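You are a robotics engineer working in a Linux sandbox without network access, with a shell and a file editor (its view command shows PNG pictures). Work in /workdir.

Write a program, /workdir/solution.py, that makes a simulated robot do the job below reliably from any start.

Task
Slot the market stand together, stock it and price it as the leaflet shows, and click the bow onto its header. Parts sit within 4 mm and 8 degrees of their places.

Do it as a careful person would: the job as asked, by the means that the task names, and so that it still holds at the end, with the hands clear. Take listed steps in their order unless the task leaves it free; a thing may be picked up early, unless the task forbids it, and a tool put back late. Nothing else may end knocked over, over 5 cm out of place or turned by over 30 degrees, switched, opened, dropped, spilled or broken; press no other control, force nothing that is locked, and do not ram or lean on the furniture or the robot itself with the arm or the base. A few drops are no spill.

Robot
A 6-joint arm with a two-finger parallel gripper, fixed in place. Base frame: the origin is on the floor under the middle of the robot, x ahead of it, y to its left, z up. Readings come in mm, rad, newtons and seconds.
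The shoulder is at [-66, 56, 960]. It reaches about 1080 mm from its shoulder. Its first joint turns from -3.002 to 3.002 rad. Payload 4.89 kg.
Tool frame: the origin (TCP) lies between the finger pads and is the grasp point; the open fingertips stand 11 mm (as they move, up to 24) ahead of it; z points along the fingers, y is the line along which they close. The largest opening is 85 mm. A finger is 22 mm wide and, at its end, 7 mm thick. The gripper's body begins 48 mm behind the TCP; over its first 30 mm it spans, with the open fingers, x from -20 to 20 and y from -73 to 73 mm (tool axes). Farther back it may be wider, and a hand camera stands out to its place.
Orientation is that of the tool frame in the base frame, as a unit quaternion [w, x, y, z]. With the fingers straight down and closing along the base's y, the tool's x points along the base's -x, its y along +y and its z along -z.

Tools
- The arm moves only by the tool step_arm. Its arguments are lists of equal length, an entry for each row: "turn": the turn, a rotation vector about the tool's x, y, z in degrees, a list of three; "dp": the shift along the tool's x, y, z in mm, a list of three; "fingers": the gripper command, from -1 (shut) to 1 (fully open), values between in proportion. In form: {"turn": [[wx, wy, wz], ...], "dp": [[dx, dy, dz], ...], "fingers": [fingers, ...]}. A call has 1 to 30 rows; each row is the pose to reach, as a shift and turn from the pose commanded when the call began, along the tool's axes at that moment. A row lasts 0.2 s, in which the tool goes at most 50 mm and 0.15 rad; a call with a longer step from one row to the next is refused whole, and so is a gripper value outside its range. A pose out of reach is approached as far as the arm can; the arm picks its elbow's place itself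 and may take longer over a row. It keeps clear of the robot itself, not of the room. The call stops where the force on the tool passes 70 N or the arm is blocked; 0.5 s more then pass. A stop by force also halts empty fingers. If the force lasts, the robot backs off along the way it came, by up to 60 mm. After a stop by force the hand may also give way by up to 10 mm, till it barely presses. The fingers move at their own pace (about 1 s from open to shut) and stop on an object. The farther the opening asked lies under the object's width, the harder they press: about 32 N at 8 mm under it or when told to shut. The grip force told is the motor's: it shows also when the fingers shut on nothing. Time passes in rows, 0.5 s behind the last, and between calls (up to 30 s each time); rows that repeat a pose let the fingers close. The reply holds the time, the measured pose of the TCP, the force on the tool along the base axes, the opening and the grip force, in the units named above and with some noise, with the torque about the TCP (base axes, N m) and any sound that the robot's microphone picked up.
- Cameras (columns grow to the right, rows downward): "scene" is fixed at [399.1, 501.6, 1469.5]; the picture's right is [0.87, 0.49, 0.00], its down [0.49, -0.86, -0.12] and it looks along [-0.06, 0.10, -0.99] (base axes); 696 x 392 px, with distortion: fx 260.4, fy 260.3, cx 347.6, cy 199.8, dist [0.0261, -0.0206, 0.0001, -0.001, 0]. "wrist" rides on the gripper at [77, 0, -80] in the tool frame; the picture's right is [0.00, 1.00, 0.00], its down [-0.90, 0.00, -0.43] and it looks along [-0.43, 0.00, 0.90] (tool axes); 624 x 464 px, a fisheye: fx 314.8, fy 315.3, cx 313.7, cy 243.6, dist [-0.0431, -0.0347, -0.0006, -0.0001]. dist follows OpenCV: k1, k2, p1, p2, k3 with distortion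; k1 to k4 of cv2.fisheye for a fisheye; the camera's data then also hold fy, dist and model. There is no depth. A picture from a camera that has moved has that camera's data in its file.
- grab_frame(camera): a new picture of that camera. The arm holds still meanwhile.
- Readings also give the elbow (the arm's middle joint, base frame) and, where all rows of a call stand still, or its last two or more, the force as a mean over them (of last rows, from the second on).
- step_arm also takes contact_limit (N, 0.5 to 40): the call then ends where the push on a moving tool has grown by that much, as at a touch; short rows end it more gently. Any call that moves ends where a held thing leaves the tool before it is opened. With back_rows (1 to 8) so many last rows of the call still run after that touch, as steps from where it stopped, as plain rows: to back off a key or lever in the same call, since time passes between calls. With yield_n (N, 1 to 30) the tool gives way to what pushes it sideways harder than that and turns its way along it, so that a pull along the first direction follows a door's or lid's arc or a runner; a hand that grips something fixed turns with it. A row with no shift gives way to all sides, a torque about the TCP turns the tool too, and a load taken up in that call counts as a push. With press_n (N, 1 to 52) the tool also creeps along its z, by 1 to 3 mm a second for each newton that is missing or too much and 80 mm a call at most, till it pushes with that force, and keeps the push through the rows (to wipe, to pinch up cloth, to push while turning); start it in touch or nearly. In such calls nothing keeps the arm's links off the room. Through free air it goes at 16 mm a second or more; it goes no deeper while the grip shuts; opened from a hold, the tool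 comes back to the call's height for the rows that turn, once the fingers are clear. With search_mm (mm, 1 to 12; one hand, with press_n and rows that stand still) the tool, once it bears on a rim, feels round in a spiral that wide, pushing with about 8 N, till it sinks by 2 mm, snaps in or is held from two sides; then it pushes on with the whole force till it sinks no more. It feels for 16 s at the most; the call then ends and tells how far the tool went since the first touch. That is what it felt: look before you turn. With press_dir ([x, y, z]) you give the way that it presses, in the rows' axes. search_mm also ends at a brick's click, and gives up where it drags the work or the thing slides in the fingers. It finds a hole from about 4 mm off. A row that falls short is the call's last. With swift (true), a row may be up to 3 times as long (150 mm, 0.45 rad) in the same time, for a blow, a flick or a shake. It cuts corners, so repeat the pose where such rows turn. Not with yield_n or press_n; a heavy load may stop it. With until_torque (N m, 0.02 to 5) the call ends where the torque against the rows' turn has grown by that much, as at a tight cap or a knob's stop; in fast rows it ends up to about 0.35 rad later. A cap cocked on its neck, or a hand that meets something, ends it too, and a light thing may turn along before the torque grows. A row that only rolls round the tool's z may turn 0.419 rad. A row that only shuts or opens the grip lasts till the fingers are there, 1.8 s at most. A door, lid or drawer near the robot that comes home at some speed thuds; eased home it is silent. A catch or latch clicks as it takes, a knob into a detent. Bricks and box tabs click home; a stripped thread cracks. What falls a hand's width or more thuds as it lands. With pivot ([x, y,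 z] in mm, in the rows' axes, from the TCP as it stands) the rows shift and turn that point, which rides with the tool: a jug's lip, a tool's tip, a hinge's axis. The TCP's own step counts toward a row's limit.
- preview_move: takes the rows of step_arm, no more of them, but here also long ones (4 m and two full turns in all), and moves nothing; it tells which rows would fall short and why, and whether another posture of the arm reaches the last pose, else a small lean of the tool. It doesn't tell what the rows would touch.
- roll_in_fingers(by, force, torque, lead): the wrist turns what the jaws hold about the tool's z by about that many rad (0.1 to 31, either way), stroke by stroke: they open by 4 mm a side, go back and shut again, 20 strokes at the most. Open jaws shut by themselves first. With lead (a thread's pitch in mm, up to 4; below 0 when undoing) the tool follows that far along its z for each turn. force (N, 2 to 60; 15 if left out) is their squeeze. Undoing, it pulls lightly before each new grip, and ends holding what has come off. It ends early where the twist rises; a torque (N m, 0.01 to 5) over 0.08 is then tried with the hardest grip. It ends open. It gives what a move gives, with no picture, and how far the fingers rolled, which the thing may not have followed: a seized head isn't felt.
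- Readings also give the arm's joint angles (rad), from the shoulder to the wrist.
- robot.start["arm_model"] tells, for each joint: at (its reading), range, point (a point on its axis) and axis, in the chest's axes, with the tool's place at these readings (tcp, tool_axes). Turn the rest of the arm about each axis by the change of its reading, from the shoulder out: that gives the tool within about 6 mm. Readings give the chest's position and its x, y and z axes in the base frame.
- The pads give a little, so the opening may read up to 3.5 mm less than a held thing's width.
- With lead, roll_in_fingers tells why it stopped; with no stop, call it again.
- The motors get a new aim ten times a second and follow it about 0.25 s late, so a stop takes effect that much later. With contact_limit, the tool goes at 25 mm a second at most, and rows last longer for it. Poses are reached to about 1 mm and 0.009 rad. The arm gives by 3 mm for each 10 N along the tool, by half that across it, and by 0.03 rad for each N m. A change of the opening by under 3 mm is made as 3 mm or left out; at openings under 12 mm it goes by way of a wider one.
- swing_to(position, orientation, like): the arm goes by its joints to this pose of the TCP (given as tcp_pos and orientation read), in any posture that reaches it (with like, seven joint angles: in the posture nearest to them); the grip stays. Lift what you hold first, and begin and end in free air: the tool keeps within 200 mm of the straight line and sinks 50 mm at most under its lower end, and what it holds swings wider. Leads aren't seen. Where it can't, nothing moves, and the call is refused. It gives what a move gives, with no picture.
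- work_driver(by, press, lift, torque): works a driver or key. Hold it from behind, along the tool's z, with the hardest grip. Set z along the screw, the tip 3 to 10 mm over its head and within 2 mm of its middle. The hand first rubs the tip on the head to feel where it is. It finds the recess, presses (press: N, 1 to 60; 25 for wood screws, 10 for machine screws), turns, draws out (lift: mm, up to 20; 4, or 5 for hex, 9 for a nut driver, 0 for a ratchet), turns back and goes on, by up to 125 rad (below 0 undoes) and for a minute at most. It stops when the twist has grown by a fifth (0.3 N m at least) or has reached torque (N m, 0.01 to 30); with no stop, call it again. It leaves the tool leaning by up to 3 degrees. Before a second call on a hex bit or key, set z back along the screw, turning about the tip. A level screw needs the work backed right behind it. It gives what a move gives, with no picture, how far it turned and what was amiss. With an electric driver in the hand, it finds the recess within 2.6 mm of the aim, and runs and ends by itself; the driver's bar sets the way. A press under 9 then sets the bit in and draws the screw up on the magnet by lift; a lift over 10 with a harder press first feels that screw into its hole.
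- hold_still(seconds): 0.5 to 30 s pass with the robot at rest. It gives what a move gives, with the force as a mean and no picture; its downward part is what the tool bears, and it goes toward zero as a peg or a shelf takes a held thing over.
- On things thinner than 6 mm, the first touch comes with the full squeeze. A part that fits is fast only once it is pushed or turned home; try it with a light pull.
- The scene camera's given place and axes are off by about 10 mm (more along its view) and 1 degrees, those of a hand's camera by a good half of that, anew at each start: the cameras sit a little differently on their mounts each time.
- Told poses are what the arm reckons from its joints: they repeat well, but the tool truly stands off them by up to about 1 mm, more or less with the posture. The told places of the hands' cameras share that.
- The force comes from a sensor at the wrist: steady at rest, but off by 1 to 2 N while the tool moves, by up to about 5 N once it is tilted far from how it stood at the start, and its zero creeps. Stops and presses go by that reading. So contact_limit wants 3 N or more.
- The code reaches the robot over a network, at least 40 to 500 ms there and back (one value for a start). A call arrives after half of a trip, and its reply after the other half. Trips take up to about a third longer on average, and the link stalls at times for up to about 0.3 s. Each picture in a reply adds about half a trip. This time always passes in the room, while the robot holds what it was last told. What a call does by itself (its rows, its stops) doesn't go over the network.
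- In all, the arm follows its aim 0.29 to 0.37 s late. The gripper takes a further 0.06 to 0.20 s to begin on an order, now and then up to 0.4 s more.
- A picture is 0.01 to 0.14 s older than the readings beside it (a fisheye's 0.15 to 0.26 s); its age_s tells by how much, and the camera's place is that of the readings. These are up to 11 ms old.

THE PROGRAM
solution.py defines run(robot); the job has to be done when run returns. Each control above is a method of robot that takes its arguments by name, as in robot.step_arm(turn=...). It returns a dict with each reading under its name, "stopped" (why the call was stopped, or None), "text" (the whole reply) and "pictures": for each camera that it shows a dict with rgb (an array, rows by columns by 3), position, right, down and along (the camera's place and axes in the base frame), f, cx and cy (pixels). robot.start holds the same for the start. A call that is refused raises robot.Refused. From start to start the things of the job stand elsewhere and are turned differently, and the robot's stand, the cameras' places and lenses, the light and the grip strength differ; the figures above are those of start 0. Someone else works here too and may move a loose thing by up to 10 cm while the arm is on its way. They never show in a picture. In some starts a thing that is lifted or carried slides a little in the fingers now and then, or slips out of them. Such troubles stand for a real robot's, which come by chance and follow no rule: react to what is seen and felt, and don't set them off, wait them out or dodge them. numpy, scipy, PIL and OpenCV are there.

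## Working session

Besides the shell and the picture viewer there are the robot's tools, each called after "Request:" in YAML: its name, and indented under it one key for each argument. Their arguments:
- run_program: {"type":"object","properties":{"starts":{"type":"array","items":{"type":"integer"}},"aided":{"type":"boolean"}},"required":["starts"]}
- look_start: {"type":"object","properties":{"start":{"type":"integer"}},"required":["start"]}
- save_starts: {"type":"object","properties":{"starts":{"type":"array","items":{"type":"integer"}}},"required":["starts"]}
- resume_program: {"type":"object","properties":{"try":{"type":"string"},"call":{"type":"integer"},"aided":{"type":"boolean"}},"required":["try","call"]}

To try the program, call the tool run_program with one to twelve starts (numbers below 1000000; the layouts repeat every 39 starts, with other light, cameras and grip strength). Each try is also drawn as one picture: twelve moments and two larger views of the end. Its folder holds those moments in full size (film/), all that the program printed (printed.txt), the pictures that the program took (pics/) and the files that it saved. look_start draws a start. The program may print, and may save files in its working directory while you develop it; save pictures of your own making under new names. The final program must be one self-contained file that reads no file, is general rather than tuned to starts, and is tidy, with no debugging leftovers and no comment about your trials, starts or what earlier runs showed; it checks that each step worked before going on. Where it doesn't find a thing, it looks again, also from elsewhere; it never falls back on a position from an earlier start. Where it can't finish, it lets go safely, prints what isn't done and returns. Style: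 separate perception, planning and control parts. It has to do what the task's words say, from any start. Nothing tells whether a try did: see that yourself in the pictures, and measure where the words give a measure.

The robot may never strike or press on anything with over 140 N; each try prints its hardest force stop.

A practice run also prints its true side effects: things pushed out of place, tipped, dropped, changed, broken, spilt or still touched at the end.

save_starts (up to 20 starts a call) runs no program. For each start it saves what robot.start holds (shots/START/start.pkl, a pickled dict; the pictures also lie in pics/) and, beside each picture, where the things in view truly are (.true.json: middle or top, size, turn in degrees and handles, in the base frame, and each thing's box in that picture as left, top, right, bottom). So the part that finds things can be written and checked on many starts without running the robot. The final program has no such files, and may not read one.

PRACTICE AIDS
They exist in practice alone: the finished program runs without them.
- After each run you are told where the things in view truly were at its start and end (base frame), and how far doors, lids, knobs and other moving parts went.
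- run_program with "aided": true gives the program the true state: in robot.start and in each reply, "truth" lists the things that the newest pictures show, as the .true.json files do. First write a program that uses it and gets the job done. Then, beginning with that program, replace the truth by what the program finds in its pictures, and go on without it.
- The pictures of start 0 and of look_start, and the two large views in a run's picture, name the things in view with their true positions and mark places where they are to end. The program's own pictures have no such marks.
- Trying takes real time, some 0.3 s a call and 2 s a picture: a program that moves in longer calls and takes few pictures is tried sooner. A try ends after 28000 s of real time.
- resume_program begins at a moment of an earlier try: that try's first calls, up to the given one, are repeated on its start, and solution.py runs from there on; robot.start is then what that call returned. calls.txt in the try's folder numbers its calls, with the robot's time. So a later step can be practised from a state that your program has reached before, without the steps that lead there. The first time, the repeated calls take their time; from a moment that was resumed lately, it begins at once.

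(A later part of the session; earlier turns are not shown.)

```bash
cd /workdir && grep -v '#DEV' src/p1.py | head -30; grep -v '#DEV' src/p2.py
```

```text
"""Builds, stocks and prices the market stand as its leaflet shows, and clicks the bow on.

Lengths are in mm and angles in degrees. A pose is a 4 x 4 matrix in the robot's base frame.
A part's own frame has its origin in the middle of its underside; once the part is in the
stand, x points to the stand's right, y to its back and z up.
"""
import collections
import contextlib
import functools
import itertools
import math

import cv2
import numpy as np
from scipy import ndimage
from scipy.spatial.transform import Rotation

# ======================================================================================
# Geometry
# ======================================================================================

X, Y, Z = np.eye(3)
inv = np.linalg.inv


def unit(v):
    v = np.asarray(v, float)
    return v / np.maximum(np.linalg.norm(v, axis=-1, keepdims=True), 1e-9)


# ======================================================================================
# The kit: shapes of its parts, and their places as the leaflet shows them
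# ======================================================================================

TABLE = 760.0


def box(x0, x1, y0, y1, z0, z1):
    """A solid is two opposite corners and the number of axes in which it is round."""
    return [x0, y0, z0, x1, y1, z1, 0]


def drum(radius, z0, z1):
    return [-radius, -radius, z0, radius, radius, z1, 2]


def ball(x, y, z, radius):
    return [x - radius, y - radius, z - radius, x + radius, y + radius, z + radius, 3]


def loop(corners, dark=0):
    """Edge samples (point, tangent, direction to the darker side) round a polygon."""
    corners = np.asarray(corners, float)
    return np.vstack([line(a, b, dark * np.cross(Z, unit(b - a)))
                      for a, b in zip(corners, np.roll(corners, -1, 0))])


def line(a, b, dark=(0, 0, 0)):
    a, b = np.asarray(a, float), np.asarray(b, float)
    length = np.linalg.norm(b - a)
    count = max(3, int(1.4 * math.sqrt(length)))
    points = a + np.outer(np.linspace(0, 1, count + 2)[1:-1], b - a)
    return np.hstack([points, np.tile(np.r_[unit(b - a), dark], (count, 1))])


def rectangle(x, y, z, width, depth, dark=0):
    return loop([(x + i * width / 2, y + j * depth / 2, z)
                 for i, j in ((-1, -1), (1, -1), (1, 1), (-1, 1))], dark)


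def circle(x, y, z, radius, dark=0, count=32):
    around = np.arange(count) * 2 * math.pi / count
    out = np.column_stack([np.cos(around), np.sin(around), 0 * around])
    return np.hstack([out * radius + (x, y, z), np.cross(Z, out), -dark * out])


def plate(outline, thickness, normal):
    """The edges of an upright plate whose outline is given as (along, up) pairs."""
    along, half = (Y if normal[0] else X), normal * thickness / 2
    corners = np.array([a * along + z * Z for a, z in outline])
    return np.vstack([loop(corners - half), loop(corners + half)]
                     + [line(c - half, c + half) for c in corners])


def slab(width, depth, height):
    return plate([(-width / 2, 0), (width / 2, 0), (width / 2, height), (-width / 2, height)], depth, Y)


def surface_points(solid, spacing):
    low, high, round_in = np.asarray(solid[:3], float), np.asarray(solid[3:6], float), int(solid[6])
    ticks = [np.linspace(a, b, int((b - a) / spacing) + 2) for a, b in zip(low, high)]
    grid = np.stack(np.meshgrid(*ticks), -1).reshape(-1, 3)
    points = grid[((grid == low) | (grid == high)).any(1)] - (low + high) / 2
    if round_in:
        points[:, :round_in] = unit(points[:, :round_in]) * np.abs(points[:, :round_in]).max(1, keepdims=True)
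    return points + (low + high) / 2


def scattered(points, count):
    """So many of the points, each as far as can be from those before it."""
    chosen, gaps = [], np.full(len(points), np.inf)
    for _ in range(count):
        chosen.append(points[gaps.argmax()])
        gaps = np.minimum(gaps, np.linalg.norm(points - chosen[-1], axis=1))
    return np.array(chosen)


def inside(points, solids, margin=0):
    """Which points lie within the bounds of one of the solids."""
    return ((points[:, None] > solids[:, :3] - margin) & (points[:, None] < solids[:, 3:6] + margin)).all(2).any(1)


def blocked(eye, points, solids):
    """Which of the sight lines from eye to points pass through one of the solids."""
    way = (points - eye)[:, None]
    way = np.where(np.abs(way) < 1e-6, 1e-6, way)
    low, high = (solids[:, :3] + 0.3 - eye) / way, (solids[:, 3:6] - 0.3 - eye) / way
    first, last = np.minimum(low, high).max(2), np.maximum(low, high).min(2)
    if solids[:, 6].any():
        rounded = np.arange(3) < solids[:, 6:]
        start, way = (eye - (solids[:, :3] + solids[:, 3:6]) / 2) * rounded, way * rounded
        pace = (way ** 2).sum(2) + 1e-12
        nearest = -(way * start).sum(2) / pace
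        spread = nearest ** 2 - ((start ** 2).sum(1) - ((solids[:, 3] - solids[:, 0]) / 2 - 0.4) ** 2) / pace
        spread = np.sign(spread) * np.sqrt(np.abs(spread))
        first, last = np.maximum(first, nearest - spread), np.minimum(last, nearest + spread)
    return ((first < last) & (first < 1) & (last > 0)).any(1)


class Shape:
    """Solids, their sharp edges, and the round walls and balls that show as contours.

    Its spots are a sample of points just under the surface; they are coloured up to the height of a cap.
    """

    def __init__(self, solids, edges, walls=(), cap=math.inf):
        self.solids, self.edges, self.walls = np.array(solids, float), np.vstack(edges), walls
        self.low, self.high = self.solids[:, :3].min(0), self.solids[:, 3:6].max(0)
        self.middle, self.small = (self.low + self.high) / 2, (self.high - self.low).max() < 100
        self.hulls = [surface_points(solid, 6) for solid in self.solids]
        self.skin = np.vstack(self.hulls)
        spots = scattered(self.skin, 100)
        self.spots = spots + 1.5 * np.sign(self.middle - spots) * (self.high - self.low > 8)
        self.cap, self.coloured = cap, self.spots[:, 2] < cap

    def outline(self, eye):
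        """The edge samples, with the contours as they are seen from this point.

        An edge beyond a face that is seen nearly edge-on is left out, as it is easily taken for the near one.
        """
        edges, out = self.edges, math.hypot(eye[0], eye[1])
        for axis in np.flatnonzero(self.high - self.low < 8):
            grazed = 0.2 * np.linalg.norm(eye - self.middle) * np.eye(3)[axis]
            for moved in (eye + grazed, eye - grazed):
                edges = edges[~blocked(moved, edges[:, :3], self.solids)]
        edges = [edges]
        for (radius, z0, z1), sign in itertools.product(self.walls, (-1, 1)):
            if out > radius + 3:
                bearing = math.atan2(eye[1], eye[0]) + sign * math.acos(radius / out)
                foot = radius * np.array([math.cos(bearing), math.sin(bearing), 0])
                edges.append(line(foot + z0 * Z, foot + z1 * Z))
        for solid in self.solids[self.solids[:, 6] == 3]:
            centre, radius = (solid[:3] + solid[3:6]) / 2, (solid[3] - solid[0]) / 2
            near, sight = radius / max(np.linalg.norm(eye - centre), radius + 1), unit(eye - centre)
            across = unit(np.cross(sight, Z) + 1e-6 * X)
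            ring = circle(0, 0, radius * near, radius * math.sqrt(1 - near ** 2), count=int(radius ** 2 / 10) + 3)
            ring = (ring.reshape(-1, 3) @ np.array([across, np.cross(sight, across), sight])).reshape(-1, 9)
            ring[:, :3] += centre
            edges.append(ring[~blocked(eye, 3 * ring[:, :3] - 2 * eye, self.solids)])
        return np.vstack(edges)


SIDE_X = 112.0                      # the sides stand this far left and right of the middle
SHELF_Y = (-64.4, -2.7, 59.0)       # front, middle and back shelf
STEP_Z = (41.0, 76.0, 111.0)        # the steps that they rest on, above a side's underside
RISER_Y = (-101.4, -34.0, 28.2, 93.4)
STRIP_Y, HEADER_Y = -105.0, 103.0
SIDE_Z = 7.0                        # a side's underside above the base's
WELL_X, WELL_Z = (-78.75, -26.25, 26.25), 4.0
CARD_X, CARD_Y = 78.2, -8.0


def side_shape():
    outline = [(-80, 0), (-80, 11), (-114.3, 11), (-114.3, 33), (-108.6, 33), (-108.6, 22), (-101.4, 22)]
    solids = [box(-3, 3, -80, 80, 0, 11), box(-3, 3, -114.3, 112.6, 11, 22), box(-3, 3, -114.3, -108.6, 22, 33),
              box(-3, 3, 93.4, 112.6, 22, 206.5), box(-3, 3, 93.4, 99.4, 206.5, 231),
              box(-3, 3, 106.6, 112.6, 206.5, 231)]
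    for y, z, front, back in zip(SHELF_Y, STEP_Z, RISER_Y, RISER_Y[1:]):
        outline += [(front, z), (y - 12, z), (y - 12, z + 12), (y + 12, z + 12), (y + 12, z), (back, z)]
        solids += [box(-3, 3, front, back, 22, z), box(-3, 3, y - 12, y + 12, z, z + 12)]
    outline += [(93.4, 231), (99.4, 231), (99.4, 206.5), (106.6, 206.5), (106.6, 231), (112.6, 231),
                (112.6, 11), (80, 11), (80, 0)]
    return Shape(solids, [plate(outline, 6, X)])


def board_shape(height, notch):
    """The name strip or the header: a board with a notch underneath for each side."""
    outline = [(-128, height), (-128, 0)]
    for x in (-SIDE_X, SIDE_X):
        outline += [(x - 3.6, 0), (x - 3.6, notch), (x + 3.6, notch), (x + 3.6, 0)]
    return Shape([box(-128, 128, -3, 3, 0, height)], [plate(outline + [(128, 0), (128, height)], 6, Y)])


def clip_shape(width=17.6):
    """The bow's clip; it narrows with the bow when that is squeezed."""
    return Shape([box(-width / 2, width / 2, -6.1, 6.1, 0, 27.5)],
                 [slab(width, 12.2, 27.5), rectangle(0, 0, 11.5, width, 12.2)])


BASE = Shape([box(-135, 135, -116, 116, 0, 18)],
             [slab(270, 232, 18)] + [rectangle(x, 0, 18, 9, 164, dark=1) for x in (-SIDE_X, SIDE_X)])
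SIDE = side_shape()
STRIP = board_shape(26, 8)
HEADER = board_shape(62, 12)
SHELF = Shape([box(-128, 128, -28, 28, 0, 14)],
              [slab(256, 56, 14), rectangle(CARD_X, CARD_Y, 14, 47, 5, dark=1)]
              + [rectangle(x, 0, 14, 9, 27, dark=1) for x in (-SIDE_X, SIDE_X)]
              + [circle(x, 0, 14, 21.75, dark=1) for x in WELL_X])
CARD = Shape([box(-22, 22, -1, 1, 0, 48)], [slab(44, 2, 48)])
FIZZER = Shape([drum(20, 0, 24), ball(0, 0, 24, 20)], [circle(0, 0, 0, 20)], walls=[(20, 0, 24)])
CANDLE = Shape([drum(20, 0, 50)], [circle(0, 0, 0, 20), circle(0, 0, 49.5, 19.8)], walls=[(20, 0, 49)])
LOTION = Shape([drum(20, 0, 46), drum(15, 46, 50), drum(12, 50, 72)],
               [circle(0, 0, 0, 20), circle(0, 0, 46, 20), circle(0, 0, 71.5, 11.8), circle(0, 0, 52.5, 12.2)],
               walls=[(20, 0, 46), (12, 53, 71)], cap=52)
BOW = Shape(list(clip_shape().solids) + [ball(*lobe) for lobe in (
    (-30, 6, 20, 6), (-29, -5, 15, 5), (-29, 3, 39, 9), (-28, -1, 29, 11), (-26, -6, 49, 9), (-23, 0, 29, 10),
    (-23, -3, 52, 11), (-18, -2, 50, 10), (-17, -11, 58, 5), (-15, 1, 32, 8), (-10, 4, 57, 9), (-1, 3, 50, 9),
    (0, 4, 60, 10), (1, 1, 43, 9), (3, -2, 31, 7), (12, 1, 48, 11), (14, 1, 55, 11), (18, 9, 55, 6), (21, 0, 33, 10),
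    (25, -5, 51, 9), (26, 6, 25, 5), (26, -2, 44, 12), (29, 4, 36, 7), (31, -1, 27, 9), (32, 6, 20, 5))],
            [clip_shape().edges])

RACK_X, RACK_Y = (-127.9, -91.8), -31.6
HOLDER_X, HOLDER_Y = (-45.0, 12.0, 69.0), -134.2
STRIP_STORE, HEADER_STORE, STUB = (0, 109, 8), (0, 138, 8), (123.7, -112.0, 8)
TRAY = Shape([box(-144.7, 144.7, -149, 149, 0, 8), box(120.7, 126.7, -127, -97, 8, 26)]
             + [box(x - 9, x + 9, RACK_Y - 90, RACK_Y + 90, 8, 20) for x in RACK_X]
             + [box(x - 26.5, x + 26.5, HOLDER_Y - 6, HOLDER_Y + 6, 8, 21.5) for x in HOLDER_X]
             + [box(x - 10, x + 10, y - 8, y + 8, 8, 20) for x in (-70, 70) for y in (109, 138)],
             [slab(289.4, 298, 8), slab(6, 30, 18) + np.r_[STUB, np.zeros(6)]]
             + [rectangle(x, RACK_Y, 20, *size) for x in RACK_X for size in ((18, 180), (8.5, 164, 1))]
             + [rectangle(x, HOLDER_Y, 21.5, *size) for x in HOLDER_X for size in ((53, 12), (47, 5, 1))])


def leaflet_shape():
    """The leaflet leans back by 14 degrees; its printed frames help to find it."""
    sheet = np.vstack([rectangle(0, 156.5, 0, 420, 297), rectangle(134.5, 67.5, 0, 119, 105, dark=1),
                       line((-200, 143, 0), (200, 143, 0)), line((-200, 274, 0), (200, 274, 0))]
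                      + [line((x, 18, 0), (x, 274, 0)) for x in (-67, 67)]
                      + [circle(x, y, 0, 10, dark=1, count=8) for x in (100, 123, 146) for y in (39, 66, 93)])
    leaning = (sheet.reshape(-1, 3) @ turn(X, 76)[:3, :3].T).reshape(-1, 9)
    return Shape([box(-210, 210, z / 4 + 0.5, z / 4 + 8, z - 12, z) for z in range(12, 301, 12)], [leaning])


LEAFLET = leaflet_shape()


# How far a thing at rest strays from where it is expected: three shifts and three turns.
PLAY = {BASE: (3, 3, 0, 0, 0, 1), TRAY: (3, 3, 0, 0, 0, 1), SIDE: (2, 3, 0, 0, 1.5, 1), STRIP: (3, 2, 0, 1.5, 0, 1),
        HEADER: (3, 2, 0, 2, 0, 1), SHELF: (3, 3, 0, 0, 0, 1.5), CARD: (2, 2, 0, 3, 0, 2), BOW: (2, 1.5, 0.5, 1, 1, 1),
        FIZZER: (3, 3, 0, 0, 0, 0), CANDLE: (3, 3, 0, 0, 0, 0), LOTION: (3, 3, 0, 0, 0, 0)}
LYING_PLAY, FALLEN_PLAY = (3, 3, 1, 2, 2, 4), (4, 4, 4, 6, 6, 6)

# Where the tray holds things that can't stand by themselves.
RACKS = {SIDE: [shift(x, RACK_Y, 8) for x in RACK_X], STRIP: [shift(STRIP_STORE)], HEADER: [shift(HEADER_STORE)],
         CARD: [shift(x, HOLDER_Y, 8) for x in HOLDER_X],
         BOW: [shift(STUB) @ shift(0, 0, 8.3) @ turn(Z, yaw) for yaw in (90, -90)]}

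# The leaflet's shelves from front to back: the kind of goods, their colours from left to right, the card's colour.
STOCK = (("fizzer", FIZZER, ("pink", "blue", "yellow"), "yellow"),
         ("candle", CANDLE, ("green", "orange", "purple"), "green"),
         ("lotion", LOTION, ("blue", "pink", "green"), "blue"))


class Place:
    """Where a part belongs: on one other place's part, or across two of them."""

    def __init__(self, name, shape, colour, supports, offset):
        self.name, self.shape, self.colour, self.supports, self.offset = name, shape, colour, supports, offset
        self.part = None

    @property
    def pose(self):
        poses = [(place.pose if place.part is None else place.part.pose) for place in self.supports]
        if len(poses) == 1:
            return poses[0] @ shift(self.offset)
        left, right = (apply(pose, self.offset) for pose in poses)
        return shift((left + right) / 2) @ turn(Z, math.degrees(math.atan2(*(right - left)[1::-1])))


def leaflet_places(base):
    """All places, in the order of the leaflet's steps."""
    foot = Place("base", BASE, None, [], None)
    foot.part = base
    sides = [Place(f"{name} side", SIDE, None, [foot], (x, 0, SIDE_Z))
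             for name, x in (("left", -SIDE_X), ("right", SIDE_X))]
    strip = Place("name strip", STRIP, "teal", sides, (0, STRIP_Y, 14))
    shelves = [Place(f"{name} shelf", SHELF, None, sides, (0, y, z))
               for name, y, z in zip(("front", "middle", "back"), SHELF_Y, STEP_Z)]
    goods = [Place(f"{colour} {kind}", shape, colour, [shelf], (x, 0, WELL_Z + 1.2 * (shape is FIZZER)))
             for shelf, (kind, shape, colours, _) in zip(shelves, STOCK) for colour, x in zip(colours, WELL_X)]
    cards = [Place(f"{colour} card", CARD, colour, [shelf], (CARD_X, CARD_Y, WELL_Z))
             for shelf, (*_, colour) in zip(shelves, STOCK)]
    header = Place("header", HEADER, "pink", sides, (0, HEADER_Y, 194.5))
    return [*sides, strip, *shelves, *goods, *cards, header, Place("bow", BOW, "pink", [header], (0, 0, 51))]
```

```bash
cd /workdir && grep -n -i "trial\|earlier\|debug\|start [0-9]\|TODO\|print(" solution.py; awk 'length>120' solution.py | wc -l; python3 -m pyflakes solution.py 2>&1 | head; grep -n "^# " solution.py
```

```text
661:    return max(poses, key=lambda trial: sum(picture.colours(picture.project(apply(trial, spots))[None])[0].mean(1)
722:        trials = poses[:, None] @ jolts(shape, np.vstack([np.zeros(6), spread * random.standard_normal((11, 6))]))
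723:        poses = trials[np.arange(len(poses)), score(trials).argmax(1)]
744:    def resting(trials):
745:        return raised(trials, terrain.lift(trials, shape.spots, 0))
747:    return resting(climb(shape, poses, lambda trials: -resting(trials)[..., 2, :] @ np.r_[shape.middle, 1],
755:    def votes(trials):
756:        total = lookup(pictures, maps, apply_all(trials, shape.spots[:30])).mean(-1) / 3 if maps else 0
758:            points = apply_all(trials, samples[:, :3])
759:            along = unit(picture.project(apply_all(trials, samples[:, :3] + samples[:, 3:6])) - picture.project(points))
849:        trials = [(0.4, self.leaflet.pose)]
852:            trials.append((fit([self.leaflet], pictures, self.things, (12, 10, 0, 0, 0, 2)), self.leaflet.pose))
853:        self.leaflet.pose = max(trials, key=lambda trial: trial[0])[1]
884:        part.pose, trials = None, []
886:            trials.append((part.colour and coverage(part, pictures, self.things) or 0, part.pose))
887:        for _, part.pose in sorted(trials, key=lambda trial: -trial[0]):
946:        swing, trials = 3 if part.shape.small else 0.7, []
948:            if not slide or trials[0][0] < 0.42:
953:                trials.append((0 if risen else support, doubt, seen.pose))
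954:        support, _, pose = max(trials, key=lambda trial: trial[0] - trial[1])
986:        starts, trials = [thing.pose for thing in group], []
993:            if not trials or trials[0][0] < 0.42:
995:                spread = (12, 12, 0, 0, 0, 3) if trials else (2, 2, 0, 0, 0, 0.5)
996:                trials.append((fit(group[:1], pictures, self.things, spread) - 0.08 * bool(trials), group[0].pose))
997:        support, pose = max(trials, key=lambda trial: trial[0])
1323:    trials = []
1326:        if not trials or trouble < min(trials)[0]:
1328:            trials.append((trouble + (plan.cost if plan else 100), stand, tray))
1329:    return min(trials)[1:]
2075:        print(f"Not done: {name}, as {reason}.")
0
python3.13: No module named pyflakes
18:# ======================================================================================
19:# Geometry
20:# ======================================================================================
88:# ======================================================================================
89:# The kit: shapes of its parts, and their places as the leaflet shows them
90:# ======================================================================================
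314:# How far a thing at rest strays from where it is expected: three shifts and three turns.
320:# Where the tray holds things that can't stand by themselves.
325:# The leaflet's shelves from front to back: the kind of goods, their colours from left to right, the card's colour.
364:# ======================================================================================
365:# Perception
366:# ======================================================================================
1030:# ======================================================================================
1031:# Planning
1032:# ======================================================================================
1220:# For each shape: how the fingers can take it; how far it can lean to suit the hand (degrees);
1221:# how deep it goes into its place; below which height it is past all ledges; how hard it is pushed home (N);
1222:# and how far the fingers may squeeze it, if it is soft.
1412:# ======================================================================================
1413:# Control
1414:# ======================================================================================
```

```bash
cd /workdir && cat > dev/measure.py <<'EOF'
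"""Deviation of true end poses from the places: base, side, side, header, strip, shelf, pink, blue, yellow fizzer,
yellow card, shelf, green, orange, purple candle, green card, shelf (x y each)."""
import sys, numpy as np
SH=(-64.4,-2.7,59.0); W=(-78.75,-26.25,26.25)
for l in sys.stdin:
    if not l.strip(): continue
    n,*v=l.split(); P=np.array(v,float).reshape(-1,2)
    ax=P[8]-P[6]; ax/=np.linalg.norm(ax); ay=np.array([-ax[1],ax[0]])
    s=np.sign((P[1]-P[0])@ax)
    sy=lambda p: min(SH,key=lambda y:abs((p-P[0])@ay-y))
    Q=np.array([(0,0),(112*s,0),(-112*s,0),(0,103),(0,-105),(0,sy(P[5])),*[(x,SH[0]) for x in W],(78.2,SH[0]-8),(0,sy(P[10])),*[(x,SH[1]) for x in W],(78.2,SH[1]-8),(0,sy(P[15]))])
    p=(P-P[0])@(1,1j); q=Q@(1,1j); r=np.sum(p*q.conj()); r/=abs(r)
    e=abs(p/r-q); print(n,'worst %.1f mm (item %d), mean %.1f'%(e.max(),e.argmax(),e[1:].mean()))
EOF
python3 dev/measure.py <<'EOF'
100001 365 700 284 778 444 621 437 773 292 625 320 654 263 710 301 673 339 637 371 594 363 698 307 752 343 717 382 679 414 638 407 743
100043 440 625 521 548 358 702 511 700 368 549 395 578 338 632 376 595 415 559 446 518 438 623 381 676 419 640 456 604 489 563 481 668
100085 367 707 446 627 287 786 440 781 293 633 322 662 267 717 303 680 340 643 371 601 366 705 310 760 348 723 384 687 416 645 409 749
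100127 399 659 477 579 320 738 473 731 325 585 353 614 298 670 335 632 371 595 403 552 397 657 342 712 378 675 415 637 444 595 441 701
100169 401 526 319 601 482 449 471 602 330 448 358 479 300 531 339 496 377 461 409 419 400 524 342 577 379 542 418 507 450 464 441 569
100211 483 610 403 688 562 531 556 683 409 536 437 564 381 619 419 583 456 545 488 504 481 608 425 663 461 626 499 590 531 548 524 652
100253 446 643 529 568 361 717 514 720 376 565 403 595 344 646 383 612 423 576 456 536 444 641 385 692 425 657 462 623 497 582 484 688
100295 426 563 349 644 502 480 502 634 349 492 380 519 326 577 361 538 398 500 427 457 424 562 371 619 406 581 442 542 473 500 470 603
100337 289 713 368 633 210 793 363 785 214 641 244 669 189 725 226 688 262 650 293 608 288 711 233 766 269 729 305 692 337 651 332 756
100379 457 603 538 525 376 680 529 678 385 528 456 601 357 611 394 574 432 539 465 497 413 557 399 655 437 619 474 583 506 541 498 646
100421 440 630 518 549 362 711 515 702 365 558 439 629 339 642 376 604 413 567 443 525 394 586 384 684 419 648 457 610 487 568 484 672
100463 447 633 531 558 363 707 516 710 378 555 404 585 346 637 385 603 424 567 457 526 446 631 387 682 426 648 466 614 499 573 487 677
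EOF
ls runs/060_start7025 | head -20; cat dev/rec.py | head -50
```

```text
100001 worst 1.5 mm (item 12), mean 0.9
100043 worst 1.6 mm (item 13), mean 0.8
100085 worst 1.6 mm (item 12), mean 0.8
100127 worst 2.4 mm (item 14), mean 0.8
100169 worst 1.6 mm (item 2), mean 0.9
100211 worst 1.5 mm (item 12), mean 0.7
100253 worst 2.0 mm (item 13), mean 1.0
100295 worst 2.0 mm (item 14), mean 0.9
100337 worst 1.9 mm (item 7), mean 1.2
100379 worst 1.5 mm (item 6), mean 0.8
100421 worst 1.9 mm (item 15), mean 1.1
100463 worst 1.4 mm (item 11), mean 0.8
calls.txt
film.png
log.txt
p000.pkl
p001.pkl
p002.pkl
p003.pkl
p004.pkl
p005.pkl
p006.pkl
p007.pkl
p008.pkl
p009.pkl
p010.pkl
p011.pkl
p012.pkl
p013.pkl
p014.pkl
p015.pkl
p016.pkl


# ---- development recorder ----
import pickle as _pickle, re as _re, base64 as _b64, os as _os
_LOG = open('log.txt', 'w')
def note(*a):
    print(*a, file=_LOG); _LOG.flush()
np.set_printoptions(suppress=True, precision=1, linewidth=200)
def show(T, ref=np.eye(4)):
    D = inv(ref) @ T; return '%s %s' % (D[:3, 3].round(1), rotation_between(np.eye(4), D).round(1))
class _Recorder:
    def __init__(s, robot):
        s.r = robot; s.start = robot.start; s.Refused = robot.Refused; s.last = robot.start; s.n = 0; s.k = globals().get('_CALL0', 0)
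        s.f = open('steps.txt', 'w'); s.truth = robot.start.get('truth'); s.hook = globals().get('_HOOK')
        s.dropped = set(); s.random = np.random.default_rng(int(abs(robot.start['pictures']['wrist']['position'][0]) * 1000))
    def step_arm(s, **kw):
        if s.hook: kw = s.hook(s, kw) or kw
        w, drop = s.worker, False
        if w and w.held and '_DROP' in globals() and _re.search(_DROP, w.held.name) and w.held.name not in s.dropped and len(kw['dp']) > 3 \
                and 'contact_limit' not in kw and 'press_n' not in kw and s.random.random() < len(kw['dp']) / 22 and len(s.dropped) < globals().get('_MAXDROP', 99):
            k = int(s.random.integers(1, len(kw['dp']))); s.dropped.add(w.held.name); drop = True
            kw = {key: (v + v[-1:] * 4)[:k + 4] for key, v in kw.items()}; kw['fingers'][k:] = [min(1, (w.arm.width + 25) / 42.5 - 1)] * 4
        s.last = r = s.r.step_arm(**kw); s.k += 1
        if drop: r = dict(r, stopped='the held thing left the tool'); note('INDUCED', w.held.name)
        print(s.k, r['time'], 'rows', len(kw['dp']), np.round(kw['dp'][-1], 1), np.round(kw['turn'][-1], 1), round(kw['fingers'][-1], 2),
              {k: v for k, v in kw.items() if k not in ('dp', 'turn', 'fingers', 'press_dir')} or '', '->', r['tcp_pos'], r['wrist_force'], r['moment'], r['grip_width'], r['finger_force'], (r['stopped'] or '')[:50], np.round(r['joint angles'], 2).tolist(), r['elbow'], file=s.f, flush=True)
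        for l in r['text'].split('\n'):
            if not _re.match('hardest|stops so|time|tcp_pos|orient|wrist_force|moment|grip_w|finger_f|joint|elbow|chest|mean f', l) and 'changed by as much' not in l:
                note('!! call', s.k, r['time'], r['tcp_pos'], r['grip_width'], l[:200])
        return r
    def grab_frame(s, camera):
        r = s.r.grab_frame(camera=camera); s.k += 1
        w, x, y, z = s.last['orientation']; s.truth = r.get('truth')
        d = dict(r); d['pose'] = (np.array(s.last['tcp_pos']), Rotation.from_quat([x, y, z, w]).as_matrix(), s.last['grip_width'])
        if s.worker: d['state'] = _state(s.worker)
        _pickle.dump(d, open('p%03d.pkl' % s.n, 'wb')); note('   pic', s.n, 'call', s.k, 't', s.last['time']); s.n += 1
        return r
    worker = None
def _state(w):
    c = w.scene
    return dict(mount=c.camera.mount, white=c.camera.white, poses=[t.pose for t in c.things], opening=w.arm.opening, home=w.tray_home, astray=[t.astray for t in c.things],
                placed=[None if p.part is None else c.parts.index(p.part) for p in c.places],
                extra={k: v for k, v in vars(c).items() if k in globals().get('_KEEP', ('homes', 'clutter'))})
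def _restore(w, d):
    c = w.scene; c.camera.mount, c.camera.white, w.arm.opening = d['mount'], d['white'], d['opening']
    for t, p in zip(c.things, d['poses']): t.pose = p
    for p, k in zip(c.places, d['placed']): p.part = None if k is None else c.parts[k]
    w.tray_home = d.get('home', c.tray.pose)
    for t, a in zip(c.things, d.get('astray', ())): t.astray = a
_init, _fill, _survey = Worker.__init__, Worker.fill, Worker.survey
```

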